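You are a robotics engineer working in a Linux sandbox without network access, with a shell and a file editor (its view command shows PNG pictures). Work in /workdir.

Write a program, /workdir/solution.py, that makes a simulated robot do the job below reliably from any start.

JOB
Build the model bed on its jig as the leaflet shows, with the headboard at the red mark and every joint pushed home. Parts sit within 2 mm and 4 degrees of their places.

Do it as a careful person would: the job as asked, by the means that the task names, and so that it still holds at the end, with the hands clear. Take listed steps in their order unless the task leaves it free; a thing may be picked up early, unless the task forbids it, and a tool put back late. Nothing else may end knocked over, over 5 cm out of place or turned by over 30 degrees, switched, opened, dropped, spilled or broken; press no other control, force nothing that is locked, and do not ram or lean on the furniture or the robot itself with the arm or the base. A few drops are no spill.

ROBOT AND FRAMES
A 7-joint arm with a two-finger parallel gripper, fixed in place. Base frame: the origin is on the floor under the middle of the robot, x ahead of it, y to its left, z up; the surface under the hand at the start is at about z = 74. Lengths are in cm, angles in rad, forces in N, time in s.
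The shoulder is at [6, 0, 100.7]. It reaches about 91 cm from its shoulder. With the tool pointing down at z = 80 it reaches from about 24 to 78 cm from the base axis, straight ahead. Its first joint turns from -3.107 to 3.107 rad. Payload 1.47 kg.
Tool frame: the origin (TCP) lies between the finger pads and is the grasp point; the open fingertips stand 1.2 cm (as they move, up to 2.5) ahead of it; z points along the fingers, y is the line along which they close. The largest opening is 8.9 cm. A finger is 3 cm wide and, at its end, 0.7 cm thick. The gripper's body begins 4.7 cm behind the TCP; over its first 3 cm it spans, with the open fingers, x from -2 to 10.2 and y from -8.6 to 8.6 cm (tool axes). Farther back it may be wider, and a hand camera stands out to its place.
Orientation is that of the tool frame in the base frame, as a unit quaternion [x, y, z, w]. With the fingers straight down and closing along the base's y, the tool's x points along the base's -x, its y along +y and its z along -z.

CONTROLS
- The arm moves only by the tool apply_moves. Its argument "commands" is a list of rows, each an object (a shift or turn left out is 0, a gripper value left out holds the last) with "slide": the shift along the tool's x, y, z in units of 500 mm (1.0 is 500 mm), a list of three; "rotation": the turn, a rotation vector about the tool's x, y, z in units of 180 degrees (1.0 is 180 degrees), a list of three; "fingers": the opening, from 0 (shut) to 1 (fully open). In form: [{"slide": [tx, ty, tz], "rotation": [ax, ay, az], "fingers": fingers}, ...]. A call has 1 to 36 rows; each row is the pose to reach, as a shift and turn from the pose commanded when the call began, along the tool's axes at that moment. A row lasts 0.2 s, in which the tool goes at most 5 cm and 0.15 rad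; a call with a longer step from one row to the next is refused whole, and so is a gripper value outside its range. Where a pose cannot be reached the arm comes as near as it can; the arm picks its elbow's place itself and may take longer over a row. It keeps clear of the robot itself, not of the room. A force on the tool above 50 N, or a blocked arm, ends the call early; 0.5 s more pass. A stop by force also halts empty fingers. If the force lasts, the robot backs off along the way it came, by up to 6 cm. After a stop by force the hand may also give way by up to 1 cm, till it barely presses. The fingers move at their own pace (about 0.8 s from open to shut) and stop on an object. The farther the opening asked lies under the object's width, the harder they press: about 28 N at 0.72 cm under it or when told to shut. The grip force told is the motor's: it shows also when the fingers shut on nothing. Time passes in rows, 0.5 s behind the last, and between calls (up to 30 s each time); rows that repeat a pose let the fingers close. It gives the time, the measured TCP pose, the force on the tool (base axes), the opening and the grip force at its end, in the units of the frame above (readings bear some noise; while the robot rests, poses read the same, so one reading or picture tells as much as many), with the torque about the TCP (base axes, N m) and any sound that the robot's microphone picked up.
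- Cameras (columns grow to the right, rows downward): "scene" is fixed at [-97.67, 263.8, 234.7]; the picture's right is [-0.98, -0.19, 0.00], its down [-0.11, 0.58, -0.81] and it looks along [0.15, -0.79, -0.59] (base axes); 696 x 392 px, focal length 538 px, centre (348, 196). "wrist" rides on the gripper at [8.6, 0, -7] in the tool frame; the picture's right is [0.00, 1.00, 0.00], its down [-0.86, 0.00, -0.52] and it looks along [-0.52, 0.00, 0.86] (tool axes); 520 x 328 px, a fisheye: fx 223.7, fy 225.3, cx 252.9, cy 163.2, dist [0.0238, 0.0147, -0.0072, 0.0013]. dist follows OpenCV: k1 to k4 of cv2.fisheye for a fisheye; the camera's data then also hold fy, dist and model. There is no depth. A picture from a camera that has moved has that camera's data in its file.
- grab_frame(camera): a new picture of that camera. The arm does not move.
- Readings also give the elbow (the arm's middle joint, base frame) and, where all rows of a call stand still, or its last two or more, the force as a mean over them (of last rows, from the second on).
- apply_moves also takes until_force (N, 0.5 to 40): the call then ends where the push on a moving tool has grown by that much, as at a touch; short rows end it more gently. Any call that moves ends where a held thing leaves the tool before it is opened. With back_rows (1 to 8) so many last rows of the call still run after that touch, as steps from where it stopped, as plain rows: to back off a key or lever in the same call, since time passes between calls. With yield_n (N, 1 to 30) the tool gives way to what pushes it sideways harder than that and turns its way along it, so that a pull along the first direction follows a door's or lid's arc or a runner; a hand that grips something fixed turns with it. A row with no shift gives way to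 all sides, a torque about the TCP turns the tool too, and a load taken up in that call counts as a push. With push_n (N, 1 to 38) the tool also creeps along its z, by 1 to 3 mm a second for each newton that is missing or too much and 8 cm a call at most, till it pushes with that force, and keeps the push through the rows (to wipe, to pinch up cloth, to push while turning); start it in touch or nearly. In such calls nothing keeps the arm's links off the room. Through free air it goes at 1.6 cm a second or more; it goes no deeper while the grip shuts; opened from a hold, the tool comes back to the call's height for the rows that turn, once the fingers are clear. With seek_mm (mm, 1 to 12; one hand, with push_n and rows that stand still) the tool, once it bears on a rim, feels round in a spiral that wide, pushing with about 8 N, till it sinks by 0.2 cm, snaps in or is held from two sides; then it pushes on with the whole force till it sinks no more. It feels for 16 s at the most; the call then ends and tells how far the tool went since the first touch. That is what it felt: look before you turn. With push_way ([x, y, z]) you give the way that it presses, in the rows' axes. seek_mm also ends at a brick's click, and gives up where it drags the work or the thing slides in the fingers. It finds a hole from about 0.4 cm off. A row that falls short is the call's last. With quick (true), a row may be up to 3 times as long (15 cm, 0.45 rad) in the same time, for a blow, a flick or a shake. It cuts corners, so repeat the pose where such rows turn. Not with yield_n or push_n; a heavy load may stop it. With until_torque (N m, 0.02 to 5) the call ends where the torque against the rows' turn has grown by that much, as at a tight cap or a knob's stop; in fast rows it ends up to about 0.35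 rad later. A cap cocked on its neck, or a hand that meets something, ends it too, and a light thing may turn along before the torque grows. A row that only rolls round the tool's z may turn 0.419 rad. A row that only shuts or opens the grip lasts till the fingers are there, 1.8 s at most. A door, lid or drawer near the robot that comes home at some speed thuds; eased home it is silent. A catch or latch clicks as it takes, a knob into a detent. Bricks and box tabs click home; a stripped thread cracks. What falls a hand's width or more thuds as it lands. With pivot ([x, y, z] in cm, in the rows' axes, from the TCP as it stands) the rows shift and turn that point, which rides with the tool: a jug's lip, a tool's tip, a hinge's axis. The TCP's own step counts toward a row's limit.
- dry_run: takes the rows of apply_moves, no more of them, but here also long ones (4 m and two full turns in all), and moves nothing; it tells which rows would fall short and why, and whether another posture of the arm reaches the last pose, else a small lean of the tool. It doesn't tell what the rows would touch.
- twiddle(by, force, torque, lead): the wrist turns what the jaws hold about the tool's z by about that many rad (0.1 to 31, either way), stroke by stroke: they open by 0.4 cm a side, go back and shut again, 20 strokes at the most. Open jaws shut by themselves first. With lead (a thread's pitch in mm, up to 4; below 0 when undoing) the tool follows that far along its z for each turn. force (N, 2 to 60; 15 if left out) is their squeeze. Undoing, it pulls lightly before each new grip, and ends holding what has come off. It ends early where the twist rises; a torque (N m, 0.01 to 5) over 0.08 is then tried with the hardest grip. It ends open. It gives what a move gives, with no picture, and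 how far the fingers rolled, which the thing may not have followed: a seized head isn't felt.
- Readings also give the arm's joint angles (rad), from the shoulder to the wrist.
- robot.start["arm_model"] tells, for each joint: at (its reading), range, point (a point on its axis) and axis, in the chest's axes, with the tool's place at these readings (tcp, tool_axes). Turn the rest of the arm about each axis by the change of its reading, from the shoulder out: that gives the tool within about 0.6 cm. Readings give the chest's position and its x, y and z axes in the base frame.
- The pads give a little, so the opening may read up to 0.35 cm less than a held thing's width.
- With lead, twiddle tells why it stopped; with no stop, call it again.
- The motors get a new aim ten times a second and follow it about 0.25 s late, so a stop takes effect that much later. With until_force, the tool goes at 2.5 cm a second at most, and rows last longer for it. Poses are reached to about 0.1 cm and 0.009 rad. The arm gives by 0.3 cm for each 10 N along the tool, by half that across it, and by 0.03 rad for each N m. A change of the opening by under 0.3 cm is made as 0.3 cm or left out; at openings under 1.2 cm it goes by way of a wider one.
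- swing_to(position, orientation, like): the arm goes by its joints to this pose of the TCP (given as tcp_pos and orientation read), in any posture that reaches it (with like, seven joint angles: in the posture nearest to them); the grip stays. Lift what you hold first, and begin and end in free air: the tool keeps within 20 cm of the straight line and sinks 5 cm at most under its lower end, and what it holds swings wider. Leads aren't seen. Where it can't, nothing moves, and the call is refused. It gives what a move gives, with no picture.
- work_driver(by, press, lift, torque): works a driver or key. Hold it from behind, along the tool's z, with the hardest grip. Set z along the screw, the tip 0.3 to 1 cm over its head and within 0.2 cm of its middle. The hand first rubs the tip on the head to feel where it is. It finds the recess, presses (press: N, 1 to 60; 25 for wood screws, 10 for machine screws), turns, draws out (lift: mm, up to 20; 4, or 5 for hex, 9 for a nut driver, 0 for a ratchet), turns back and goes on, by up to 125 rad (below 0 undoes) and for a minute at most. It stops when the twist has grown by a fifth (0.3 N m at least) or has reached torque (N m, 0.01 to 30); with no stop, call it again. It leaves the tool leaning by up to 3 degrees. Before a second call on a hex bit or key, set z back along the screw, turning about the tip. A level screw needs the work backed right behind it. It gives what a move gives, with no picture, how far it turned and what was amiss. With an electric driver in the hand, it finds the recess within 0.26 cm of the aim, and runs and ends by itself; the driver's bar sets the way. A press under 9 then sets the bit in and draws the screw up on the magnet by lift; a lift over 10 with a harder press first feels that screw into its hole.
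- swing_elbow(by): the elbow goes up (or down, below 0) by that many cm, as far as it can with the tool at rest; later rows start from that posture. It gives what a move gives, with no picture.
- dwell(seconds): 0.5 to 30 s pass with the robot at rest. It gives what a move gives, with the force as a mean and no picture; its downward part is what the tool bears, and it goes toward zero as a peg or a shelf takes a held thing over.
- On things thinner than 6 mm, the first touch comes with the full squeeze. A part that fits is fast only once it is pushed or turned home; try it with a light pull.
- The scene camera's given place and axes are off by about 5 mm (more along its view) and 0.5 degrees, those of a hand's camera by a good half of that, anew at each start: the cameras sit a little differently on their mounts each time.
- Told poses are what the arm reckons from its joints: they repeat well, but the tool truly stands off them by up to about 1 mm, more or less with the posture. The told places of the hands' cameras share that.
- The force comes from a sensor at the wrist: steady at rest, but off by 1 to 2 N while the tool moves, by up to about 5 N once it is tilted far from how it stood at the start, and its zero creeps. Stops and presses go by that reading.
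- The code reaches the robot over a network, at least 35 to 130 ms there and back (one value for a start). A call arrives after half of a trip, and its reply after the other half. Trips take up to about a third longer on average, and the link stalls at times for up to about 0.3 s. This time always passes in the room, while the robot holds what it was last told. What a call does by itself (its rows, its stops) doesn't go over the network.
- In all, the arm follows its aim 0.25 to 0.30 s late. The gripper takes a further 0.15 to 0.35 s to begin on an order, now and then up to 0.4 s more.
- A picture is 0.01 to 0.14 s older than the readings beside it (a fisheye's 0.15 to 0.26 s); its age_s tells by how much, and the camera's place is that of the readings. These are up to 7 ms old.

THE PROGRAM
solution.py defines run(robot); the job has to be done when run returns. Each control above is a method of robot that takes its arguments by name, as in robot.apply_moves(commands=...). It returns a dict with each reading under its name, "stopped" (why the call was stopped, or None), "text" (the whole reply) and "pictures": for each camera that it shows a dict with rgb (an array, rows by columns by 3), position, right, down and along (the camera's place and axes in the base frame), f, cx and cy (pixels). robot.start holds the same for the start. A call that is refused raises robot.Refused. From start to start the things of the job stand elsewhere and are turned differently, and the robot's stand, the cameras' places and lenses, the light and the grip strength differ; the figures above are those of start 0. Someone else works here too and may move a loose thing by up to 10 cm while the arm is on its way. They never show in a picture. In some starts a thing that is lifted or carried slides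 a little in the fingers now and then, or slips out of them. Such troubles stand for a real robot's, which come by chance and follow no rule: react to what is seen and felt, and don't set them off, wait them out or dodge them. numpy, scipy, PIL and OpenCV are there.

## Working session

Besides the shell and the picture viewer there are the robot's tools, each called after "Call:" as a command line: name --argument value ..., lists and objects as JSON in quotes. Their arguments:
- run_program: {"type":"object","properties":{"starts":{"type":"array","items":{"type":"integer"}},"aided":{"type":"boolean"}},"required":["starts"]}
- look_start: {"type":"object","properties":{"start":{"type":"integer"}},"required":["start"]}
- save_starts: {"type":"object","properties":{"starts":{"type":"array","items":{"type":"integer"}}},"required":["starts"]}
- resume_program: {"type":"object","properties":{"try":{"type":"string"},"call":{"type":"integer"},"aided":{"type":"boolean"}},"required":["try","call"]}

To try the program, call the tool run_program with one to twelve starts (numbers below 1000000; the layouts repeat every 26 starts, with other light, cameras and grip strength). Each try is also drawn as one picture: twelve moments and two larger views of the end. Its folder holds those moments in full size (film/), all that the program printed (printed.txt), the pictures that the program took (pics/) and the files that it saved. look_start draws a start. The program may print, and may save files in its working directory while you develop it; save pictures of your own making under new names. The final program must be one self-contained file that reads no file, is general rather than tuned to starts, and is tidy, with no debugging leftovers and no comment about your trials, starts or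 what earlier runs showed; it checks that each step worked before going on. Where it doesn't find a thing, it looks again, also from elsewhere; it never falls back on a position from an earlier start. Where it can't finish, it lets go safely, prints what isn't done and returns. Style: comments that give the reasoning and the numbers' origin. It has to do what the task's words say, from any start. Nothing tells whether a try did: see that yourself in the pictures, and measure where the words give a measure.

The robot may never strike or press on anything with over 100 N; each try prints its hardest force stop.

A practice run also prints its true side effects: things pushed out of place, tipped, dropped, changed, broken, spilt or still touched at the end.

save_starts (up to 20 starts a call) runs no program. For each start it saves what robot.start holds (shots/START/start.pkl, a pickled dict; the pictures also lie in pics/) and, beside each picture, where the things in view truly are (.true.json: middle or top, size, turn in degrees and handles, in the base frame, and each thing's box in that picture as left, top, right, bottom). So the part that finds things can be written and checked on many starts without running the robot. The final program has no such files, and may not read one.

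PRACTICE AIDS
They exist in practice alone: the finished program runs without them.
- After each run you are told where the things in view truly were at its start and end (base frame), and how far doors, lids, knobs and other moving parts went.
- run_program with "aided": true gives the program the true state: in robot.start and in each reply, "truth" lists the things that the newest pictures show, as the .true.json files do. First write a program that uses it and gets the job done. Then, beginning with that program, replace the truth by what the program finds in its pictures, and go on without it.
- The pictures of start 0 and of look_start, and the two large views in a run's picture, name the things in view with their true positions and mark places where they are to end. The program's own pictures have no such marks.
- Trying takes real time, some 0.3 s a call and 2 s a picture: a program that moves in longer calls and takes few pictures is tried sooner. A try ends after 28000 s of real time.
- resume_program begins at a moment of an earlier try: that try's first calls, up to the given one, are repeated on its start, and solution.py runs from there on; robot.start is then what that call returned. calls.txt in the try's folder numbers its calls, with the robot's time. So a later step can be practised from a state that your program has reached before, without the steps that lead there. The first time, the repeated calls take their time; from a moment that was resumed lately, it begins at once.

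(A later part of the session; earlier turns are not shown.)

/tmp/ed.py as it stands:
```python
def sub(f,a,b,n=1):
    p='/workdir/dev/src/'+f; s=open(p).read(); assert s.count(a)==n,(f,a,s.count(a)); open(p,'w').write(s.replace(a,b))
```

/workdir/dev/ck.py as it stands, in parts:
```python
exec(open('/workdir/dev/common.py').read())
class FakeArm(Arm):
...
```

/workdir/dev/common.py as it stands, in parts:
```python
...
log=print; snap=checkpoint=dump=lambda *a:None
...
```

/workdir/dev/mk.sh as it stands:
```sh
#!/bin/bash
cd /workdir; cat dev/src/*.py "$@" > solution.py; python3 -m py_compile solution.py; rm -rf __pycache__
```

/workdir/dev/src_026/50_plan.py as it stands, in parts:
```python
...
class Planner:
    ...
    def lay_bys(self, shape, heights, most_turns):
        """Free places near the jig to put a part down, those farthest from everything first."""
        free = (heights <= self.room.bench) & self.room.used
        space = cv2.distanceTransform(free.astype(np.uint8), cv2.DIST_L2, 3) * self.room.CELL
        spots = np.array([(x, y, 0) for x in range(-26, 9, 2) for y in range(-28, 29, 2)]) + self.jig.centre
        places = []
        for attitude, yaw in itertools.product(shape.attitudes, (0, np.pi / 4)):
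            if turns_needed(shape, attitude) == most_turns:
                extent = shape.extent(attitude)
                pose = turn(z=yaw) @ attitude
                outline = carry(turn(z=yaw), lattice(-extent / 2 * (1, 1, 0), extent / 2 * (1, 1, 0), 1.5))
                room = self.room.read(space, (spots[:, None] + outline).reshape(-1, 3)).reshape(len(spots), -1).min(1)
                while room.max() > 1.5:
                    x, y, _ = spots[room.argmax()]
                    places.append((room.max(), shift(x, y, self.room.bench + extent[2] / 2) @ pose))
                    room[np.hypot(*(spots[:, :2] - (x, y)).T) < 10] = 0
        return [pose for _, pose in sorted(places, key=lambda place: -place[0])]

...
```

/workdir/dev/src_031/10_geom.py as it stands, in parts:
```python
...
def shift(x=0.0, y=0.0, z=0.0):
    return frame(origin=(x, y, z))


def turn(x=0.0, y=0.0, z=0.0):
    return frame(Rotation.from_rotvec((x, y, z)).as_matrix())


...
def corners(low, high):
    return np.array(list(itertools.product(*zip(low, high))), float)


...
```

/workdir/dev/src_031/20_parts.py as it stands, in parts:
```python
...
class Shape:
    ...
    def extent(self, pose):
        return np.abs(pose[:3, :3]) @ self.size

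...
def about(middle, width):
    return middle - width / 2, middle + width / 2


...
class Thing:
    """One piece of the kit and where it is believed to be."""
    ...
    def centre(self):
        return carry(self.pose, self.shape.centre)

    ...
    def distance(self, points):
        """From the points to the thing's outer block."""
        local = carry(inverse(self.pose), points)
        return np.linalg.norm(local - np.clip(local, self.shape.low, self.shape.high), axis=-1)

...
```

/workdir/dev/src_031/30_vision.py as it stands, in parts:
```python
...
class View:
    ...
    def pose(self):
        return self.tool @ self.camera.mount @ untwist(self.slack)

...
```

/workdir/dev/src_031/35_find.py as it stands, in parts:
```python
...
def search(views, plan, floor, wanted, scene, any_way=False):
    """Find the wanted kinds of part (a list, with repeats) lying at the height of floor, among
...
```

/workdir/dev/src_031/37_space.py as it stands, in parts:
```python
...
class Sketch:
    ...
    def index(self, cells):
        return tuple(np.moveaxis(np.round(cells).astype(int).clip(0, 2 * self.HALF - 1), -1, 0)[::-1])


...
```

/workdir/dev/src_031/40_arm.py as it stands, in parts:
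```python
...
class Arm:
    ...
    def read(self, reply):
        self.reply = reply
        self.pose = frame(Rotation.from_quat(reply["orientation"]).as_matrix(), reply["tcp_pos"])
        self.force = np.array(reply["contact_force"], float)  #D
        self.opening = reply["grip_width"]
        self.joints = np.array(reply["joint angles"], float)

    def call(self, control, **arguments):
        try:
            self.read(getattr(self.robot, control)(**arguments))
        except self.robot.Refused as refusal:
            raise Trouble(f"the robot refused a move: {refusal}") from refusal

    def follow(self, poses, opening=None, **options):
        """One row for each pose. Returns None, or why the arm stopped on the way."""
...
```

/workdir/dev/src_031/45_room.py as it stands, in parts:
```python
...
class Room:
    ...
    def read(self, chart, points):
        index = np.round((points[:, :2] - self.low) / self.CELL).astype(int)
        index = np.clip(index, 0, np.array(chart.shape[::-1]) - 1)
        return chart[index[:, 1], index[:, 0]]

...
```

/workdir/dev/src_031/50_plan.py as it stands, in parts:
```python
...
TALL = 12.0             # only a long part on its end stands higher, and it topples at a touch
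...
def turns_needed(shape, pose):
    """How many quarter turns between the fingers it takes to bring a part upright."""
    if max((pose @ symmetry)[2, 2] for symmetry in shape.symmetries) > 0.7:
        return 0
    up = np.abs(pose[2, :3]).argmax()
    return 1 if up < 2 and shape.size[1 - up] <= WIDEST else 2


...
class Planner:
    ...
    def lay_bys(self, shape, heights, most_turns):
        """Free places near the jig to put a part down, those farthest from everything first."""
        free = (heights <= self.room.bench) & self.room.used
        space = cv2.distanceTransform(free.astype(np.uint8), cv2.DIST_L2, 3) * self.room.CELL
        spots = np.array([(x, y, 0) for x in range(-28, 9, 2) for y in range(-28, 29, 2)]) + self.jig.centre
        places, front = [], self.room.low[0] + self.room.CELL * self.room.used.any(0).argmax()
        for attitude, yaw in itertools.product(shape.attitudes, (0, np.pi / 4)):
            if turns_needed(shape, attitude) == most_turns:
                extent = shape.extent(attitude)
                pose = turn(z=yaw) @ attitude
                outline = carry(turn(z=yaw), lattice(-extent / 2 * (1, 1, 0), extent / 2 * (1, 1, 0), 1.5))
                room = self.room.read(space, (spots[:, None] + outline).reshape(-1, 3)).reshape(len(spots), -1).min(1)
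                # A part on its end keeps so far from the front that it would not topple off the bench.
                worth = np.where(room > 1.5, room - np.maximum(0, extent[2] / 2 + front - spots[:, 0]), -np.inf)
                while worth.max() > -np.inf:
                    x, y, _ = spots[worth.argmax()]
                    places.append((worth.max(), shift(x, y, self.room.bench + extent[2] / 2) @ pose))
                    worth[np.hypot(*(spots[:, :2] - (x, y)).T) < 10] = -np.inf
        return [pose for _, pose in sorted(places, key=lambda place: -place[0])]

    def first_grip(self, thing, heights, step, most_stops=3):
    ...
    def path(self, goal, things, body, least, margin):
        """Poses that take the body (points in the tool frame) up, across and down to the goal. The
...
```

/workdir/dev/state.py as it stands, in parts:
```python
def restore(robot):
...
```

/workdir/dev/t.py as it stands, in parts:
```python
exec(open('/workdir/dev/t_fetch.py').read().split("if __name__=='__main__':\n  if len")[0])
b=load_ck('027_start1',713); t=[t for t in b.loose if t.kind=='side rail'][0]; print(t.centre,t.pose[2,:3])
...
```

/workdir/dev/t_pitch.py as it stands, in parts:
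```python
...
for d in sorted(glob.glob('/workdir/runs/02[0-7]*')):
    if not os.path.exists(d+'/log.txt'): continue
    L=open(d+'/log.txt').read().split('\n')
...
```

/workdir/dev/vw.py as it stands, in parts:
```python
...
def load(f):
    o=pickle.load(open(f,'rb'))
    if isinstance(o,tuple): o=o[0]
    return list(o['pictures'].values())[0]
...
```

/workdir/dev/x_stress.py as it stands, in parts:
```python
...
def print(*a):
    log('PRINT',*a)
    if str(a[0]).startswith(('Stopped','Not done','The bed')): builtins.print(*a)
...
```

```bash
cd /workdir && cat > dev/t_onend.py <<'EOF'
exec(open('/workdir/dev/common.py').read())
import re
for d in sorted(glob.glob('/workdir/runs/0[23]*_start*')):
    if not os.path.exists(d+'/log.txt'): continue
    L=open(d+'/log.txt').read().split('\n')
    for i,l in enumerate(L):
        if l.startswith('  lower') and i>2:
            m=re.search(r'\[v(\d+) call (\d+)',L[i-2])
            if not m: continue
            f=f'{d}/v{int(m[1]):03d}.pkl'
            if not os.path.exists(f): continue
            im,tool,mount,op,T=pickle.load(open(f,'rb'))
            t=Thing(*T[-1])
            if t.shape.extent(t.pose)[2]<12: continue
            nxt=next((x for x in L[i+1:i+30] if 'see '+t.kind in x or 'DOUBT' in x),'')
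            print(d[-12:],m[2],t.kind,'w',op,'xy',t.centre[:2].round(0),'toolz',tool[:3,2].round(2),'below top',(t.corners()[:,2].max()-tool[2,3]).round(1),l[l.index('['):].replace('  ',' '),'|',nxt.strip()[-24:])
EOF
python3 dev/t_onend.py
```

```text
/021_start15 372 dark plank w 2.42 xy [ 46. -20.] toolz [ 0.    0.49 -0.87] below top 6.0 [-0.01  0.021 0.042 0.004 -0.003 -0.001] [0.8 0.4 2.5] | ank True ev 88/100 12/14
/021_start15 388 dark plank w 1.19 xy [ 46. -20.] toolz [-0.63  0.   -0.78] below top 0.3 [ 0.095 0.059 -0.061 -0.002 -0.002 -0.003] [-3.4 0.8 -1.3] | ank True ev 89/102 11/15
/021_start15 402 dark plank w 1.19 xy [ 46. -20.] toolz [-0.69 -0.   -0.73] below top 0.4 [ 0.066 0.033 -0.015 0.   0.003 -0.  ] [-4.3 1.1 -1.7] | ank True ev 87/100 11/14
/021_start15 416 dark plank w 1.19 xy [ 46. -21.] toolz [-0.68  0.   -0.73] below top 0.4 [ 0.036 -0.035 -0.023 -0.003 0.002 -0.003] [-4.  0.9 -1.3] | ank True ev 88/100 13/15
/021_start15 430 dark plank w 1.19 xy [ 46. -20.] toolz [-0.68  0.01 -0.73] below top 0.4 [ 0.029 -0.001 -0.037 -0.002 0.003 -0.001] [-3.8 1. -1.2] | ank True ev 88/100 13/15
/021_start15 444 dark plank w 1.19 xy [ 46. -21.] toolz [-0.68  0.   -0.73] below top 0.4 [ 0.035 -0.062 -0.003 -0.002 0.004 0.004] [-4.  1. -1.3] | ank True ev 93/108 12/15
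/021_start15 460 dark plank w 1.19 xy [ 46. -21.] toolz [-0.63 -0.   -0.78] below top 0.3 [ 0.106 -0.033 -0.022 0.004 -0.003 0.001] [-3.4 1. -1.2] | ank True ev 88/100 12/15
/021_start15 474 dark plank w 1.19 xy [ 46. -20.] toolz [-0.68  0.   -0.74] below top 0.4 [ 0.033 -0.038 0.022 0.003 -0.   0.002] [-3.8 1. -1.6] | ank True ev 95/109 12/15
/021_start15 488 dark plank w 1.19 xy [ 46. -20.] toolz [-0.68 -0.   -0.73] below top 0.4 [ 0.042 0.073 -0.019 -0.002 0.004 -0.003] [-3.7 1. -1.6] | ank True ev 87/100 13/15
/021_start15 502 dark plank w 1.19 xy [ 46. -20.] toolz [-0.68 -0.   -0.73] below top 0.4 [ 0.064 0.12 -0.003 -0.001 0.001 -0.007] [-4.  1. -1.3] | ank True ev 86/100 13/16
/021_start15 516 dark plank w 1.19 xy [ 46. -20.] toolz [-0.68 -0.   -0.73] below top 0.4 [ 0.057 0.038 -0.081 -0.001 -0.003 -0.001] [-3.9 0.8 -1.8] | 
s/022_start1 176 head rail w 2.61 xy [43. 38.] toolz [-0.   -0.62 -0.79] below top 14.4 [-0.094 -0.026 -0.001 0.002 -0.002 -0.001] [-0.5 0.1 1.4] | rail True ev 16/31 18/32
/022_start18 219 foot rail w 2.6 xy [41. 35.] toolz [ 0.82 -0.   -0.57] below top 8.7 [-0.026 -0.032 -0.014 -0.001 0.003 -0.003] [0.6 1. 1.5] | il True ev 144/153 14/16
s/025_start0 193 side rail w 2.6 xy [48. 44.] toolz [ 0.73  0.   -0.68] below top 14.5 [ 0.116 -0.025 -0.008 0.002 -0.001 0.003] [-0.5 -0.1 -1.5] | il True ev 101/116 25/32
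s/025_start0 279 foot rail w 2.6 xy [48. 43.] toolz [ 0.82 -0.   -0.57] below top 8.8 [ 0.018 -0.099 0.084 -0.004 0.   0.  ] [-0.8 0.1 -1.9] | rail True ev 15/35 12/16
s/025_start0 584 cherry plank w 2.4 xy [ 54. -10.] toolz [-0.51 -0.52 -0.69] below top 9.2 [0.082 0.006 0.055 0.  0.001 0.004] [3.8 0.2 0.7] | nk True ev 101/113 13/15
s/025_start2 545 cherry plank w 2.4 xy [ 58. -15.] toolz [-0.    0.83 -0.56] below top 9.4 [ 0.008 0.023 0.031 0.003 -0.003 0.001] [ 0.  0.2 -0.7] | lank True ev 18/34 16/23
s/026_start1 208 side rail w 2.61 xy [43. 38.] toolz [-0.52  0.51 -0.69] below top 11.5 [ 0.083 -0.026 0.1  -0.003 0.007 -0.  ] [0.3 0.2 0.6] | 
/026_start15 244 side rail w 2.59 xy [40. 35.] toolz [ 0.   -0.73 -0.68] below top 11.5 [-0.077 0.008 0.091 0.002 -0.006 0.001] [-2.6 -0.6 -2.3] | il True ev 103/111 28/32
/026_start18 330 beam w 1.37 xy [41. 35.] toolz [-0.73 -0.   -0.68] below top 10.5 [ 0.138 0.043 -0.021 0.002 0.001 -0.  ] [ 0.4 -0.6 0.8] | e beam True ev 84/96 0/8
s/026_start5 185 side rail w 2.59 xy [51.  2.] toolz [-0.73  0.   -0.68] below top 14.6 [ 0.03  0.042 -0.005 0.002 0.002 0.001] [-1.1 -0.2 1.3] | il True ev 114/124 24/32
s/026_start5 533 cherry plank w 2.41 xy [ 55. -14.] toolz [ 0.58  0.58 -0.57] below top 13.8 [ 0.192 0.018 -0.086 -0.007 0.001 0.004] [0.3 0.4 0.1] | lank True ev 16/137 6/17
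s/026_start9 264 foot rail w 1.2 xy [43. 28.] toolz [-0.    0.73 -0.68] below top 4.0 [-0.08  0.054 0.016 -0.001 0.002 0.001] [-1.4 0.2 1.6] | rail True ev 92/96 11/12
s/026_start9 339 head rail w 2.6 xy [43. 24.] toolz [-0.73  0.   -0.68] below top 1.0 [ 0.025 0.007 -0.011 0.001 -0.002 0.005] [-0.5 1.2 1.4] | rail True ev 93/98 19/24
s/027_start1 280 side rail w 2.61 xy [ 49. -10.] toolz [-0.49 -0.49 -0.72] below top 11.0 [ 0.082 -0.04 -0.003 -0.004 -0.   0.002] [-0.7 0.6 1.2] | il True ev 108/115 25/32
/027_start10 144 side rail w 2.6 xy [ 44. -10.] toolz [-0.01 -0.73 -0.69] below top 14.5 [ 0.025 0.064 0.001 -0.003 0.001 0.004] [0.2 0.2 0.4] | rail True ev 30/136 8/34
/027_start10 191 side rail w 2.6 xy [ 44. -11.] toolz [-0.   -0.73 -0.68] below top 13.0 [ 0.064 0.054 -0.037 0.001 -0.005 -0.004] [ 0. -0.1 0.7] | il True ev 127/138 30/34
/027_start10 536 cherry plank w 2.39 xy [ 44. -10.] toolz [-0.52  0.52 -0.68] below top 9.2 [-0.112 0.016 0.028 0.001 0.003 -0.001] [-0.2 0.  0.7] | nk True ev 119/128 11/15
/027_start13 199 beam w 1.37 xy [ 47. -11.] toolz [-0.51  0.52 -0.68] below top 16.4 [-0.003 -0.032 0.041 -0.002 0.003 -0.001] [ 0.1 -0.3 0.7] | e beam True ev 73/96 8/8
/027_start13 214 beam w 1.2 xy [ 47. -11.] toolz [-0.67 -0.01 -0.74] below top 9.5 [ 0.717 -0.031 0.084 -0.002 -0.005 -0.  ] [ 0.2 -0.1 0.3] |  22/23 59.36864926038736
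/027_start17 490 slat w 1.0 xy [51. -8.] toolz [-0.62  0.01 -0.79] below top 1.3 [ 0.032 0.094 0.032 0.002 -0.002 -0.005] [-0.6 1.5 0.8] |  slat True ev 70/84 9/10
/027_start17 700 cherry plank w 2.4 xy [ 51. -10.] toolz [-0.01  0.73 -0.68] below top 10.7 [-0.055 0.034 -0.037 -0.002 0.004 -0.004] [0.3 1.1 2.3] | lank True ev 21/133 8/17
/029_start11 264 side rail w 2.59 xy [ 44. -15.] toolz [-0.    0.73 -0.68] below top 11.5 [ 0.056 -0.032 -0.032 -0.   0.004 -0.001] [-0.7 1.3 0. ] | il True ev 113/125 30/32
/029_start11 636 cap w 3.39 xy [ 54. -16.] toolz [ 0.    0.73 -0.68] below top 9.7 [-0.089 -0.093 0.008 -0.001 0.001 0.001] [-0.4 1.7 0.1] |  cap True ev 88/92 22/29
/029_start12 212 side rail w 2.6 xy [ 52. -16.] toolz [-0.    0.63 -0.78] below top 11.3 [-0.071 0.034 -0.041 0.004 -0.004 0.001] [-0.1 0.  0.6] | rail True ev 17/40 19/46
/029_start12 568 cherry plank w 2.44 xy [ 52. -15.] toolz [ 0.58 -0.58 -0.57] below top 9.4 [-0.054 -0.01  0.009 -0.  -0.001 0.  ] [ 0.2 -0.2 0.2] | ank True ev 95/113 10/15
/029_start14 131 side rail w 2.59 xy [ 45. -16.] toolz [-0.73  0.   -0.68] below top 11.5 [-0.086 0.037 0.026 0.004 -0.003 0.001] [-0.9 0.1 0.3] | il True ev 192/227 37/42
/029_start14 502 dark plank w 2.4 xy [ 47. -16.] toolz [-0.59 -0.58 -0.56] below top 10.9 [ 0.135 0.028 -0.068 -0.002 -0.  -0.003] [-0.7 0.2 -0.1] | ank True ev 97/110 10/16
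/029_start16 274 foot rail w 2.59 xy [52. -8.] toolz [-0.52 -0.51 -0.69] below top 10.0 [ 0.076 0.035 0.  -0.003 -0.003 -0.004] [ 0.7 -0.4 0.6] | ail True ev 93/102 11/12
/029_start16 309 foot rail w 2.59 xy [52. -8.] toolz [ 0.    0.73 -0.68] below top 10.0 [ 0.004 -0.045 0.03  0.   0.  -0.004] [-0.6 -0.5 0.9] | il True ev 203/218 11/12
/029_start19 144 side rail w 2.59 xy [ 44. -15.] toolz [-0.73  0.   -0.68] below top 14.5 [ 0.017 -0.106 0.056 0.002 -0.001 -0.001] [-0.5 -1.1 0.2] | il True ev 109/128 27/32
/029_start19 221 head rail w 2.59 xy [40. 33.] toolz [-0.   -0.73 -0.68] below top 10.0 [-0.107 -0.023 0.03  0.002 0.  -0.001] [ 0. -0.9 -0.5] | rail True ev 16/31 21/32
/029_start19 622 dark plank w 2.41 xy [ 44. -15.] toolz [ 0.    0.74 -0.68] below top 6.3 [-0.197 -0.023 -0.048 -0.  -0.   0.001] [-0.1 -0.8 1.8] | lank True ev 97/112 8/15
/029_start19 698 cherry plank w 2.41 xy [ 44. -15.] toolz [ 0.    0.62 -0.78] below top 7.6 [ 0.023 0.015 -0.059 0.006 -0.   0.001] [ 0.1 -0.8 2.1] | ank True ev 107/123 4/15
s/029_start4 199 side rail w 2.6 xy [42. 43.] toolz [ 0.74  0.   -0.67] below top 0.8 [ 0.356 -0.058 -0.003 -0.   0.001 -0.002] [ 0.  2.2 -0.3] | ail True ev 92/114 24/32
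s/029_start4 250 side rail w 2.6 xy [42. -5.] toolz [-0.83  0.   -0.56] below top 14.7 [ 0.058 -0.015 0.031 -0.   0.001 0.001] [-1.5 -0.7 -0.9] | il True ev 103/128 30/34
s/029_start4 362 beam w 1.36 xy [40.  0.] toolz [-0.58  0.59 -0.56] below top 0.1 [-0.141 0.006 -0.015 0.003 -0.   0.002] [-0.8 0. -0.8] |  beam True ev 73/100 7/8
/030_start54 142 side rail w 2.58 xy [ 56. -15.] toolz [ 0.83  0.   -0.56] below top 8.7 [ 0.037 -0.014 0.026 0.002 0.003 0.004] [-0.4 -0.4 0.1] | ail True ev 39/115 24/32
/030_start55 192 head rail w 2.61 xy [48. -2.] toolz [-0.59  0.58 -0.57] below top 13.2 [ 0.026 -0.009 -0.004 0.003 -0.001 -0.001] [ 1.  0.3 -0.1] | ail True ev 96/101 21/24
/030_start55 477 dark plank w 2.41 xy [ 52. -11.] toolz [-0.52 -0.51 -0.68] below top 9.2 [ 0.087 -0.069 0.007 -0.001 0.001 -0.001] [0.9 0.2 0.1] | ank True ev 97/107 13/15
/030_start55 521 dark plank w 2.41 xy [ 52. -10.] toolz [ 0.59  0.58 -0.56] below top 9.3 [-0.043 -0.066 0.056 0.001 0.001 -0.002] [ 0.4 0. -0.2] | ank True ev 97/107 13/15
/031_start97 149 side rail w 2.6 xy [ 44. -16.] toolz [-0.63  0.   -0.78] below top 2.3 [ 0.082 0.008 -0.016 0.003 0.001 0.001] [ 0.4 -0.1 1.9] | ail True ev 37/123 14/32
/031_start97 221 side rail w 2.6 xy [ 44. -16.] toolz [-0.73 -0.   -0.68] below top 11.5 [ 0.038 -0.068 0.003 -0.007 -0.001 0.007] [1.2 0. 1.8] | rail True ev 14/123 6/32
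```

```bash
cd /workdir && cat > dev/x_top.py <<'EOF'
def run(robot):
    b=restore(robot); arm=b.arm; arm.read(robot.start); arm.aim=arm.pose.copy()
    def show(n=1):
        out=[]
        for k in range(n):
            r=robot.grab_frame(camera="wrist")
            T=[t for t in r.get('truth',[]) if 'side' in t['name'] and t['centre'][1]<0]
            out.append((T[0]['centre'][0],int(T[0]['yaw'])) if T else None)
        return out
    for seq in [(2.1,2.45),(2.1,2.49),(2.2,2.52),(2.2,2.55),(2.2,2.54,2.87),(2.2,2.54,2.87),(2.2,2.54,2.87),(2.2,2.54,2.87),(2.2,2.54,2.87)]:
        out=[]
        for w in seq:
            arm.follow([arm.aim],opening=w); out.append((w,arm.opening,arm.reply['finger_force'],show(3 if w>2.7 else 1) if w>2.3 else ''))
        print(*out)
        arm.call('dwell',seconds=3)
        if abs(show()[0][0]-44)>2: break
        arm.follow([arm.aim],opening=0)
EOF
dev/mk.sh dev/dbg.py dev/state.py dev/x_top.py
```

```text
(no output)
```

Call:
resume_program --try "031_start97" --call 151 --aided true

```text
start 97: the program ran to its end; ended at 304 s after 17 calls; force stops 0; side effects: bed side2 on the floor; picture: runs/037_start97/film.png
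truly, at the start (base frame, cm): model leg middle [34.8, 38.0, 76.8], turned 141.0 degrees; model leg middle [59.4, 29.5, 76.8], turned 8.0 degrees; model leg middle [32.6, -26.8, 76.8], turned -127.0 degrees; model leg middle [32.9, -16.5, 76.8], turned -127.0 degrees; long side rail middle [32.2, 13.5, 75.3], turned 89.0 degrees; long side rail middle [36.9, 3.6, 75.3], turned -85.0 degrees; foot rail middle [57.3, -5.8, 75.3], turned 2.0 degrees; notched head rail middle [51.5, 33.7, 75.3], turned 0.0 degrees; centre beam middle [53.7, -10.6, 74.7], turned 1.0 degrees; model slat middle [55.9, -15.5, 74.5], turned 6.0 degrees; model slat middle [56.2, -21.0, 74.5], turned -1.0 degrees; model slat middle [54.3, -24.4, 74.5], turned 1.0 degrees; model slat middle [68.7, -28.9, 74.5], turned 180.0 degrees; model slat middle [53.4, 55.8, 74.5], turned -170.0 degrees; forked post middle [34.9, 49.0, 75.0], turned 8.0 degrees; forked post middle [39.8, -24.4, 75.0], turned -14.0 degrees
truly, at the end (base frame, cm): model leg middle [62.3, 24.1, 77.8], turned 90.0 degrees; model leg middle [45.3, 24.1, 77.8], turned -90.0 degrees; model leg middle [45.3, 1.0, 77.8], turned -90.0 degrees; model leg middle [62.3, 1.0, 77.8], turned -90.0 degrees; long side rail middle [62.3, 12.5, 79.3], turned 90.0 degrees; long side rail middle [40.6, -9.8, 0.6], turned 21.0 degrees; foot rail middle [57.3, -5.8, 75.3], turned 2.0 degrees; notched head rail middle [51.5, 33.7, 75.3], turned 0.0 degrees; centre beam middle [53.7, -10.6, 74.7], turned 1.0 degrees; model slat middle [55.9, -15.5, 74.5], turned 6.0 degrees; model slat middle [56.2, -21.0, 74.5], turned -1.0 degrees; model slat middle [54.3, -24.4, 74.5], turned 1.0 degrees; model slat middle [68.7, -28.9, 74.5], turned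 180.0 degrees; model slat middle [53.4, 55.8, 74.5], turned -170.0 degrees; forked post middle [34.9, 49.0, 75.0], turned 8.0 degrees; forked post middle [39.8, -24.4, 75.0], turned -14.0 degrees
(2.1, 2.6, 23.0, '') (2.45, 2.6, 18.1, [(44.1, -6)])
(2.1, 2.6, 23.4, '') (2.49, 2.6, 14.6, [(44.1, -3)])
(2.2, 2.6, 22.2, '') (2.52, 2.56, 0.1, [(26.6, 0)])
```

```bash
cd /workdir; sync; cat dev/t_fetch.py; cat /tmp/ed.py; sed -n 120,197p dev/src/20_parts.py
```

```text
# exercise Builder.fetch with ideal handling: t_fetch.py COUNT SEED MODE
exec(open('/workdir/dev/ck.py').read())
def ideal(b):
    b.ops=[]; b.searches=0; tl=lambda p:np.arccos(-p[2,2].clip(-1,1))
    def pick(t,g): b.loose.remove(t); b.held=t; b.hold=g.hold; b.ops.append(f'{t.kind[:4]} {tl(g.part@g.hold):.2f}'+('' if g.goal is None else f'>{tl(g.goal@g.hold):.2f}@{g.goal[0,3]:.0f},{g.goal[1,3]:.0f}'))
    def set_down(p): b.held.pose=p; b.loose.append(b.held); b.held=None
    def drag(t,tool,way): t.pose=shift(*way)@t.pose; b.ops.append(f'drag {np.linalg.norm(way):.0f}')
    b.pick,b.set_down,b.drag=pick,set_down,drag; b.lost_at=None
def attempt(b,step):
    ideal(b); t0=time.time()
    for _ in range(2):
        try: b.fetch(step); return f'ok {b.ops} {time.time()-t0:.0f}s'
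        except Trouble as e:
            b.lost_at=None
            if not b.ops: break
    return f'FAIL {b.ops} {time.time()-t0:.0f}s'
def at_step(run,i):
    for f in sorted(glob.glob(f'/workdir/runs/{run}/c0*.pkl')):
        c=pickle.load(open(f,'rb'))
        if len(c['built'])==i and c['held'] is None and c['lost_at'] is None: return load_ck(run,int(f[-8:-4]))
def rest_on(b,t,att,xy,yaw):
    """level pose on whatever is below; None if it would tip"""
    H=b.room.heights(b.others(t)); e=t.shape.extent(att)
    pose=shift(*xy,b.room.bench+e[2]/2)@turn(z=yaw)@att
    P=carry(shift(*xy,0)@turn(z=yaw),lattice(-e/2*(1,1,0),e/2*(1,1,0),.2)); h=b.room.read(H,P)
    top=P[h>h.max()-.05][:,:2].astype(np.float32)
    if len(top)<3 or cv2.pointPolygonTest(cv2.convexHull(top),tuple(map(float,xy)),True)<.15: return None
    return shift(z=h.max()-b.room.bench)@pose
if __name__=='__main__':
  if len(sys.argv)==1:
    b=load_ck('025_start8',[int(f[-8:-4]) for f in sorted(glob.glob('/workdir/runs/025_start8/c0*.pkl'))][-2]); print(attempt(b,STEPS[3]))
    b=at_step('025_start0',7); t=[t for t in b.loose if t.kind=='head rail'][0]
    t.pose=shift(63.9,29.5,b.room.bench+7.2)@turn(x=np.pi/2)@shift(z=-1.3); print(attempt(b,STEPS[7]))
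  else:
    rng=np.random.default_rng(int(sys.argv[2])); runs=[os.path.basename(r) for r in sorted(glob.glob('/workdir/runs/02[01]_*'))]; it=0; mode=sys.argv[3]
    while it<int(sys.argv[1]):
        r=runs[rng.integers(len(runs))]; i=int(rng.integers(20)); b=at_step(r,i); step=STEPS[i]
        if b is None: continue
        c=[t for t in b.loose if t.kind==step.kind]
        if not c: continue
        t=min(c,key=lambda t:b.jig.distance(t.centre)); b.loose=[o for o in b.loose if o is t or o.kind!=t.kind or rng.random()<.5]
        for o in b.loose:
            if o is not t and o.kind==t.kind: o.kind+='2'; SHAPES[o.kind]=o.shape
        p0=t.centre; R=[a for a in rests(t.kind,True) if t.shape.extent(a)[2]<6]; seat=(b.jig.pose@step.seat)[:2,3]
        for _ in range(100):
            att=R[rng.integers(len(R))]; xy=p0[:2]+rng.random()*(seat-p0[:2])+rng.normal(0,3,2)
            yaw=np.arctan2(*t.lengthwise[1::-1])+rng.normal(0,.4) if t.kind not in('leg','post') else rng.random()*7
            pose=rest_on(b,t,att,xy,yaw)
            if pose is not None and (mode=='any' or carry(pose,t.shape.centre)[2]-t.shape.extent(att)[2]/2>b.room.bench+1.5): break
        else: continue
        it+=1; t.pose=pose; c=t.centre
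        print(r,step.name,'jig',carry(inverse(b.jig.pose),c).round(0),'r',round(np.hypot(c[0]-6,c[1])),pose[2,:3].round(0),attempt(b,step),flush=True)
def sub(f,a,b,n=1):
    p='/workdir/dev/src/'+f; s=open(p).read(); assert s.count(a)==n,(f,a,s.count(a)); open(p,'w').write(s.replace(a,b))


class Step:
    """A step of the leaflet: the part, its seat on the jig, and how far it slides in."""

    def __init__(self, name, kind, seat, entry):
        self.name, self.kind, self.seat, self.entry = name, kind, seat, entry


RAIL_Z = POCKET_FLOOR + 3.0
ACROSS = turn(z=np.pi / 2)

STEPS = (
    [Step(f"{side} {end} leg", "leg", shift(x, y, POCKET_FLOOR), 1.8 - POCKET_FLOOR)
     for side, y in (("right", -LEG_Y), ("left", LEG_Y)) for end, x in (("foot", -LEG_X), ("head", LEG_X))]
    + [Step("right side rail", "side rail", shift(0, -LEG_Y, RAIL_Z), 2.6),
       Step("left side rail", "side rail", shift(0, LEG_Y, RAIL_Z) @ turn(z=np.pi), 2.6),
       Step("foot rail", "foot rail", shift(-LEG_X, 0, RAIL_Z) @ inverse(ACROSS), 2.6),
       Step("head rail", "head rail", shift(LEG_X, 0, RAIL_Z) @ ACROSS, 2.6),
       Step("centre beam", "beam", shift(0, 0, RAIL_Z + 0.6), 2.0)]
    + [Step(f"slat {k + 3}", "slat", shift(k * SLAT_PITCH, 0, RAIL_Z + 2.0) @ ACROSS, 0.6) for k in range(-2, 3)]
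    + [Step(f"{side} post", "post", shift(LEG_X, y, RAIL_Z + 0.2) @ ACROSS, 2.4)
       for side, y in (("right", -POST_Y), ("left", POST_Y))]
    + [Step(f"plank {k + 1}", f"{wood} plank", shift(LEG_X, 0, RAIL_Z + 3.6 + 2.4 * k) @ ACROSS, 7.8 - 2.4 * k)
       for k, wood in enumerate(("cherry", "dark", "cherry"))]
    + [Step("cap", "cap", shift(LEG_X, 0, RAIL_Z + 10.8) @ ACROSS, 0.6)])


class Thing:
    """One piece of the kit and where it is believed to be."""

    def __init__(self, kind, pose):
        self.kind, self.shape, self.pose = kind, SHAPES[kind], pose
        self.failed_holds = []          # the tool's poses in its frame at grips that went wrong
        self.sure = False               # put there by the hand, or doubted once and seen there again
        self.seen_all_round = False     # where it lies now, to tell which way round that is

    def at(self, pose):
        """The same piece elsewhere, for planning ahead."""
        other = Thing(self.kind, pose)
        other.failed_holds = self.failed_holds
        return other

    @property
    def centre(self):
        return carry(self.pose, self.shape.centre)

    @property
    def lengthwise(self):
        return self.pose[:3, self.shape.size.argmax()]

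    def corners(self):
        return carry(self.pose, corners(self.shape.low, self.shape.high))

    def distance(self, points):
        """From the points to the thing's outer block."""
        local = carry(inverse(self.pose), points)
        return np.linalg.norm(local - np.clip(local, self.shape.low, self.shape.high), axis=-1)

    def hides(self, points, eye):
        """Which of the points it hides from the eye."""
        back = inverse(self.pose)
        start = carry(back, points)
        rate = 1 / (carry(back, eye) - start + 1e-9)

        def inside(low, high, start, rate):
            one, two = (low - start) * rate, (high - start) * rate
            return np.maximum(one, two).min(-1).clip(max=1) - np.minimum(one, two).max(-1).clip(min=0)

        # A sight line has to run through wood for a little way: a point on an edge only grazes it.
        hidden = inside(self.shape.low, self.shape.high, start, rate) > 2e-3
        cells = self.shape.cells
        if len(cells) > 1 and hidden.any():
            depth = inside(cells[:, 0], cells[:, 1], start[hidden, None], rate[hidden, None])
            hidden[hidden] = (depth > 2e-3).any(1)
        return hidden
```

```bash
cd /workdir && python3 - <<'EOF'
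exec(open('/tmp/ed.py').read())
sub('45_room.py','''        index = np.round((points[:, :2] - self.low) / self.CELL).astype(int)
        index = np.clip(index, 0, np.array(chart.shape[::-1]) - 1)
        return chart[index[:, 1], index[:, 0]]''','''        index = np.round((points[..., :2] - self.low) / self.CELL).astype(int)
        index = np.clip(index, 0, np.array(chart.shape[::-1]) - 1)
        return chart[index[..., 1], index[..., 0]]''')
sub('50_plan.py','''        places, front = [], self.room.low[0] + self.room.CELL * self.room.used.any(0).argmax()
''','''        places = []
''')
sub('50_plan.py','''                room = self.room.read(space, (spots[:, None] + outline).reshape(-1, 3)).reshape(len(spots), -1).min(1)
                # A part on its end keeps so far from the front that it would not topple off the bench.
                worth = np.where(room > 1.5, room - np.maximum(0, extent[2] / 2 + front - spots[:, 0]), -np.inf)
                while worth.max() > -np.inf:
                    x, y, _ = spots[worth.argmax()]
                    places.append((worth.max(), shift(x, y, self.room.bench + extent[2] / 2) @ pose))
                    worth[np.hypot(*(spots[:, :2] - (x, y)).T) < 10] = -np.inf
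        return [pose for _, pose in sorted(places, key=lambda place: -place[0])]
''','''                room = self.room.read(space, spots[:, None] + outline).min(1)
                if extent[2] > TALL:
                    room *= self.harmless_fall(heights, spots, extent[2] * turn(z=yaw)[:3, extent.argmin()])
                while room.max() > 1.5:
                    x, y, _ = spots[room.argmax()]
                    places.append((room.max(), shift(x, y, self.room.bench + extent[2] / 2) @ pose))
                    room[np.hypot(*(spots[:, :2] - (x, y)).T) < 10] = 0
        return [pose for _, pose in sorted(places, key=lambda place: -place[0])]

    def harmless_fall(self, heights, spots, reach):
        """A part on its end tips over at 0.04 rad the thin way, which even opening fingers can bring
        about. Says for each spot whether it would then lie on the bench, off the jig and on nothing
        higher than a rail. Its middle slides out to 0.6 of its length, so 0.7 has to be bench."""
        lines = spots[:, None] + np.outer(np.linspace(-1, 1, 41), reach)
        clear = (self.room.read(heights, lines) < self.room.bench + 3) & (self.jig.distance(lines) > 1)
        return clear.all(1) & self.room.read(self.room.used, lines[:, 6:-6]).all(1)
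''')
EOF
python3 - <<'EOF'
s=open('/workdir/dev/t_fetch.py').read()
s=s.replace("glob.glob('/workdir/runs/02[01]_*'))]","glob.glob('/workdir/runs/02[018]_*')+glob.glob('/workdir/runs/03[01]_*'))]")
s=s.replace("        for _ in range(100):\n","        if mode=='flat': R=[a for a in R if turns_needed(t.shape,a)==2 and t.shape.size.max()>TALL]\n        if not R: continue\n        for _ in range(100):\n")
s=s.replace("(mode=='any' or","(mode in('any','flat') or")
open('/workdir/dev/t_fetch.py','w').write(s)
EOF
(timeout 560 python3 dev/t_fetch.py 40 1 flat > /tmp/f1.txt 2>&1 &) ; timeout 560 python3 dev/t_fetch.py 40 2 flat > /tmp/f2.txt 2>&1; cat /tmp/f1.txt /tmp/f2.txt | cut -c1-200
```

```text
030_start54 slat 2 jig [-25.  -8.   1.] r 67 [0. 1. 0.] ok ['slat 0.00>0.00@69,-15', 'slat 0.75>0.82@46,-7', 'slat 0.82>0.75@70,-15', 'slat 0.00'] 33s
030_start64 slat 2 jig [-25.   2.   1.] r 57 [0. 1. 0.] ok ['slat 0.60>0.97@57,-16', 'slat 0.82>0.75@52,-14', 'slat 0.00'] 17s
031_start92 right side rail jig [-3.  6.  2.] r 48 [0. 1. 0.] ok ['side 0.60>0.97@37,-11', 'side 0.82>0.75@43,27', 'side 0.00'] 8s
021_start15 centre beam jig [-17.   3.   1.] r 46 [0. 1. 0.] ok ['beam 0.60>0.97@37,-15', 'beam 0.82>0.75@34,-21', 'beam 0.00'] 6s
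030_start56 cap jig [36. -1.  1.] r 76 [ 0.  0. -1.] ok ['cap 0.75>0.82@53,-6', 'cap 0.82>0.75@44,-5', 'cap 0.00'] 13s
030_start59 plank 1 jig [18.  1.  1.] r 64 [0. 1. 0.] ok ['drag 2', 'cher 0.00>0.00@71,-15', 'cher 0.90>0.67@51,-16', 'cher 0.75'] 46s
031_start97 left side rail jig [-2.  9.  2.] r 40 [0. 1. 0.] ok ['side 0.82>0.75@35,-6', 'side 0.82>0.75@36,26', 'side 0.00'] 12s
031_start91 plank 1 jig [19.  4.  1.] r 58 [0. 1. 0.] ok ['cher 0.75>0.82@46,-16', 'cher 0.82>0.75@49,-16', 'cher 0.15'] 6s
031_start92 plank 2 jig [21. -3.  1.] r 65 [0. 1. 0.] ok ['dark 0.00>0.00@50,-15', 'dark 0.75>0.82@46,-16', 'dark 0.82>0.75@49,-15', 'dark 0.00'] 9s
031_start79 cap jig [31.  2.  2.] r 70 [0. 1. 0.] ok ['cap 0.75>0.82@60,-11', 'cap 0.52>1.05@49,40', 'cap 0.00'] 14s
028_start41 slat 1 jig [-27.  -7.   1.] r 59 [0. 1. 0.] ok ['slat 0.00>0.00@36,-8', 'slat 0.75>0.82@38,-14', 'slat 0.82>0.75@42,-14', 'slat 0.00'] 28s
030_start64 plank 3 jig [26.  4.  1.] r 66 [0. 1. 0.] ok ['cher 0.90>0.67@51,-16', 'cher 0.82>0.75@46,40', 'cher 0.00'] 29s
030_start60 plank 3 jig [31. -0.  1.] r 67 [0. 1. 0.] ok ['cher 1.05>0.52@51,-26', 'cher 0.82>0.75@46,30', 'cher 0.00'] 34s
030_start56 slat 4 jig [-10.  -1.   7.] r 50 [0. 1. 0.] ok ['slat 0.90>0.67@50,-5', 'slat 0.82>0.75@46,-5', 'slat 0.00'] 9s
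031_start88 plank 1 jig [21. -1.  1.] r 63 [0. 1. 0.] ok ['cher 0.00>0.00@45,-10', 'cher 0.75>0.82@41,-11', 'cher 0.82>0.75@44,-10', 'cher 0.15'] 11s
028_start43 foot rail jig [-32.   5.   2.] r 50 [ 0.  0. -1.] ok ['foot 0.67>0.90@44,-7', 'foot 0.82>0.75@39,34', 'foot 0.00'] 20s
031_start80 left side rail jig [ 1. 10.  2.] r 50 [0. 1. 0.] ok ['side 0.82>0.75@44,31', 'side 0.52>1.05@44,11', 'side 0.00'] 3s
031_start58 slat 4 jig [-2. -4.  8.] r 55 [0. 1. 0.] ok ['slat 0.75>0.82@53,-6', 'slat 0.82>0.75@48,-6', 'slat 0.00'] 16s
021_start15 slat 3 jig [-27.  -3.   1.] r 54 [0. 1. 0.] ok ['slat 0.60>0.97@51,-21', 'slat 0.82>0.75@44,-15', 'slat 0.00'] 12s
031_start92 cap jig [29. -1.  2.] r 69 [ 0. -1.  0.] ok ['cap 0.75>0.82@48,-15', 'cap 0.82>0.75@49,-15', 'cap 0.00'] 14s
020_start12 cap jig [26.  1.  1.] r 69 [ 0.  0. -1.] ok ['cap 0.60>0.97@51,-15', 'cap 0.67>0.90@46,40', 'cap 0.00'] 11s
021_start15 centre beam jig [-26.   1.   1.] r 50 [0. 1. 0.] ok ['beam 0.75>0.82@37,-15', 'beam 0.82>0.75@34,-21', 'beam 0.00'] 8s
020_start9 foot rail jig [-11.  -1.   8.] r 54 [ 0.  0. -1.] ok ['foot 0.00>0.00@41,3', 'foot 0.75>0.82@42,-17', 'foot 0.97>0.60@41,23', 'foot 0.00'] 14s
030_start64 plank 1 jig [18.  3.  1.] r 62 [0. 1. 0.] ok ['cher 0.15>0.15@55,-15', 'cher 0.60>0.97@51,-16', 'cher 0.82>0.75@46,38', 'cher 0.15'] 22s
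030_start56 cap jig [28.  0.  1.] r 70 [ 0.  0. -1.] ok ['cap 0.60>0.97@53,-6', 'cap 0.82>0.75@44,-5', 'cap 0.00'] 19s
031_start79 slat 1 jig [-27.  -1.   1.] r 55 [0. 1. 0.] ok ['slat 0.90>0.67@41,38', 'slat 0.67>0.90@45,-2', 'slat 0.00'] 14s
031_start91 slat 5 jig [39.  4.  2.] r 71 [0. 1. 0.] ok ['slat 0.97>0.60@57,-16', 'slat 0.82>0.75@65,-16', 'slat 0.00'] 14s
030_start63 cap jig [31. -3.  1.] r 67 [ 0.  0. -1.] ok ['cap 0.60>0.97@41,-15', 'cap 0.82>0.75@44,-15', 'cap 0.00'] 12s
031_start93 left side rail jig [-6. 14.  1.] r 33 [ 0. -1.  0.] ok ['side 0.75>0.82@34,-16', 'side 0.82>0.75@38,8', 'side 0.00'] 5s
020_start14 left side rail jig [-9. 18.  0.] r 35 [0. 1. 0.] ok ['side 0.75>0.82@40,30', 'side 0.82>0.75@37,30', 'side 0.00'] 3s
021_start3 head rail jig [10. -3.  7.] r 66 [0. 1. 0.] ok ['head 0.60>0.97@42,10', 'head 0.82>0.75@42,36', 'head 0.00'] 13s
030_start63 foot rail jig [-17.   3.   1.] r 45 [ 0.  0. -1.] ok ['foot 0.75>0.82@37,21', 'foot 0.97>0.60@36,11', 'foot 0.00'] 39s
031_start95 plank 3 jig [20.  2.  1.] r 63 [0. 1. 0.] ok ['cher 0.00>0.00@53,45', 'cher 0.75>0.82@46,-11', 'cher 0.82>0.75@49,-10', 'cher 0.00'] 6s
031_start58 head rail jig [10. -3.  7.] r 60 [0. 1. 0.] ok ['head 0.60>0.97@36,1', 'head 0.82>0.75@32,41', 'head 0.00'] 13s
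020_start14 centre beam jig [-22.   5.   0.] r 49 [0. 1. 0.] ok ['beam 0.75>0.82@44,-10', 'beam 0.82>0.75@37,38', 'beam 0.00'] 20s
031_start88 left side rail jig [ 2. 10.  2.] r 43 [ 0. -1.  0.] ok ['side 0.82>0.75@34,2', 'side 0.82>0.75@32,36', 'side 0.00'] 13s
031_start96 right side rail jig [-4.  5.  2.] r 50 [0. 1. 0.] ok ['side 0.75>0.82@40,-3', 'side 0.82>0.75@37,31', 'side 0.00'] 9s
030_start52 slat 4 jig [-24.   4.   1.] r 54 [0. 1. 0.] ok ['slat 0.90>0.67@48,-6', 'slat 0.82>0.75@68,-10', 'slat 0.00'] 18s
030_start60 slat 1 jig [-25.   3.   1.] r 60 [0. 1. 0.] ok ['slat 0.00>0.00@70,-25', 'slat 0.75>0.82@48,-19', 'slat 0.82>0.75@46,18', 'slat 0.00'] 26s
031_start88 plank 1 jig [21.  7.  1.] r 56 [0. 1. 0.] ok ['cher 0.90>0.67@51,-11', 'cher 0.82>0.75@44,-10', 'cher 0.15'] 6s
030_start52 plank 3 jig [18.  2.  1.] r 67 [0. 1. 0.] ok ['cher 0.00>0.00@60,-9', 'cher 0.60>0.97@51,-11', 'cher 0.82>0.75@54,-10', 'cher 0.00'] 6s
030_start59 cap jig [21. -2.  2.] r 68 [ 0. -1.  0.] ok ['cap 0.60>0.97@51,-15', 'cap 0.67>0.90@46,41', 'cap 0.00'] 17s
031_start93 left side rail jig [-4. 15.  1.] r 33 [0. 1. 0.] ok ['side 0.75>0.82@34,14', 'side 0.82>0.75@38,8', 'side 0.00'] 5s
031_start80 foot rail jig [-17.   3.   1.] r 55 [ 0. -1.  0.] ok ['foot 0.15>0.15@45,25', 'foot 0.75>0.82@44,-7', 'foot 0.82>0.75@42,35', 'foot 0.00'] 16s
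020_start6 slat 3 jig [-10.  -8.   7.] r 57 [0. 1. 0.] ok ['slat 0.82>0.75@53,-6', 'slat 0.82>0.75@46,-5', 'slat 0.00'] 14s
030_start54 slat 2 jig [-22.  -6.   1.] r 65 [0. 1. 0.] ok ['slat 0.00>0.00@44,23', 'slat 0.75>0.82@46,-7', 'slat 0.82>0.75@42,33', 'slat 0.00'] 34s
031_start85 slat 4 jig [-31.  -7.   1.] r 67 [0. 1. 0.] ok ['slat 0.00>0.00@71,-15', 'slat 0.75>0.82@48,-9', 'slat 0.82>0.75@50,-9', 'slat 0.00'] 38s
021_start3 right side rail jig [ 3. -2.  3.] r 63 [ 0.  0. -1.] ok ['side 0.75>0.82@47,28', 'side 0.52>1.05@50,-8', 'side 0.00'] 10s
031_start88 plank 1 jig [12.  0. 16.] r 56 [0. 1. 0.] ok ['cher 0.82>0.75@51,-11', 'cher 0.82>0.75@44,-10', 'cher 0.15'] 7s
021_start16 plank 2 jig [18. -8.  1.] r 72 [0. 1. 0.] ok ['drag 2', 'dark 0.60>0.97@45,-6', 'dark 0.82>0.75@46,24', 'dark 0.00'] 23s
030_start64 slat 4 jig [-26.  -7.   1.] r 66 [0. 1. 0.] ok ['slat 0.00>0.00@54,-11', 'slat 0.60>0.97@59,-16', 'slat 0.67>0.90@46,24', 'slat 0.00'] 28s
030_start59 centre beam jig [-23.   3.   1.] r 56 [0. 1. 0.] ok ['beam 0.60>0.97@51,-10', 'beam 0.82>0.75@42,38', 'beam 0.00'] 30s
021_start15 right side rail jig [-6. 14.  1.] r 34 [ 0.  0. -1.] ok ['side 0.75>0.82@35,17', 'side 0.82>0.75@34,-19', 'side 0.00'] 38s
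031_start96 left side rail jig [-8. 17.  1.] r 37 [0. 1. 0.] ok ['side 0.75>0.82@40,-2', 'side 0.82>0.75@37,32', 'side 0.00'] 10s
030_start61 head rail jig [19. -4.  1.] r 61 [ 0. -1.  0.] ok ['drag 2', 'head 0.90>0.67@42,25', 'head 0.82>0.75@41,13', 'head 0.00'] 15s
020_start14 centre beam jig [-10.  -1.   7.] r 54 [0. 1. 0.] ok ['beam 0.60>0.97@44,-10', 'beam 0.82>0.75@37,38', 'beam 0.00'] 23s
030_start54 slat 1 jig [-12.   1.   7.] r 57 [0. 1. 0.] ok ['slat 0.90>0.67@45,32', 'slat 0.52>1.05@48,-4', 'slat 0.00'] 15s
030_start68 plank 1 jig [19. -5.  1.] r 70 [0. 1. 0.] ok ['cher 0.15>0.15@57,-15', 'cher 0.60>0.97@53,-16', 'cher 0.82>0.75@46,34', 'cher 0.15'] 43s
030_start59 head rail jig [8. 1. 7.] r 60 [0. 1. 0.] ok ['head 0.75>0.82@44,30', 'head 0.67>0.90@46,16', 'head 0.00'] 7s
028_start44 right side rail jig [-10.   9.   7.] r 44 [0. 1. 0.] ok ['side 0.82>0.75@39,-2', 'side 0.82>0.75@41,30', 'side 0.00'] 12s
031_start92 head rail jig [12. -1.  7.] r 59 [ 0. -1.  0.] ok ['head 0.90>0.67@44,35', 'head 0.97>0.60@39,25', 'head 0.00'] 6s
020_start12 slat 5 jig [19. -7.  1.] r 72 [0. 1. 0.] ok ['slat 0.75>0.82@59,-16', 'slat 0.97>0.60@54,-12', 'slat 0.00'] 13s
030_start59 slat 5 jig [31.  2.  3.] r 71 [0. 1. 0.] ok ['slat 0.75>0.82@48,-9', 'slat 0.82>0.75@50,-10', 'slat 0.00'] 27s
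031_start58 slat 4 jig [-25. -14.   1.] r 62 [0. 1. 0.] ok ['slat 0.75>0.82@53,-6', 'slat 0.82>0.75@48,-6', 'slat 0.00'] 14s
021_start17 right side rail jig [-0. -3.  2.] r 59 [0. 1. 0.] ok ['side 0.75>0.82@42,-4', 'side 0.82>0.75@37,38', 'side 0.00'] 7s
020_start12 slat 1 jig [-10.  -1.   7.] r 59 [0. 1. 0.] ok ['slat 0.90>0.67@60,-15', 'slat 0.97>0.60@54,-12', 'slat 0.00'] 13s
028_start27 head rail jig [11. -4.  7.] r 63 [ 0. -1.  0.] ok ['head 0.90>0.67@39,2', 'head 0.82>0.75@39,32', 'head 0.00'] 11s
```

```bash
cd /workdir; sync; cat runs/031_start85/printed.txt; grep -n -B32 -A14 "UNSEATED" runs/031_start85/log.txt | cut -c1-220 | grep -v "\[v\|checkpoint"; cat runs/031_start91/printed.txt
```

```text
slat 1: the grip missed
slat 5: it does not sit right
slat 5: the part has to be put in again
The bed is built.
250-  measure slat 5 [ 0.02  -0.002 -0.003] 0.011 ev 446/550 37/44
251-slat 5 426.2
253- drag slat [-7.846 -1.564  0.   ] stopped in row 6: th [0.05  0.031 0.121]
259- find again [59.805 54.709 74.301] []
260-  see slat True ev 99/114 9/10
262- pick slat cost 2.2 tilt 0.30 roll 0.00 moved [0.033 0.053 0.   ] None w 1.6 28.0 [ 0.004 -0.05   0.042]
263-  free [-0.005  0.217  0.008] gain 5.1 True
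265-  hand [-0.009  0.055  0.008 -0.001 -0.001 -0.   ] work [0. 0. 0.] ev 56/62 0/0
266-  free [-0.307  0.069 -0.047] gain 21.3 True
267-  SLID
269-  hand [-0.315 -0.     0.074 -0.    -0.048  0.   ] work [-0.01  -0.041  0.035] ev 59/64 1/5
270-  align 2 [ 0.034  0.012  0.064 -0.004 -0.003  0.001]
272-  lower stopped in row 7:  [-0.026 -0.02  -0.056 -0.002  0.004  0.001] [-0.7 -0.2  0.5]
274-  measure slat 1 [ 0.304 -0.001 -0.108] 0.019 ev 108/114 7/10
280-  measure slat 5 [ 0.434 -0.008  0.308] 0.035 ev 480/558 41/51
281:  UNSEATED slat 5
282- TROUBLE the part has to be put in again
283-slat 5 492.9
290-  measure slat 5 [0.016 0.004 0.003] 0.010 ev 481/580 36/47
291-  measure slat 5 [-0.038  0.005  0.01 ] 0.021 ev 556/623 39/49
292-  measure slat 5 [-0.008  0.015 -0.021] 0.005 ev 532/636 39/46
293-  measure slat 4 [ 0.036 -0.056 -0.07 ] 0.007 ev 378/415 32/39
294- find again [63.789 20.197 80.346] []
295-slat 5 506.3
centre beam: a part slipped out of the fingers
centre beam: it does not sit right
centre beam: the part has to be put in again
cap: the part does not go in
The bed is built.
```

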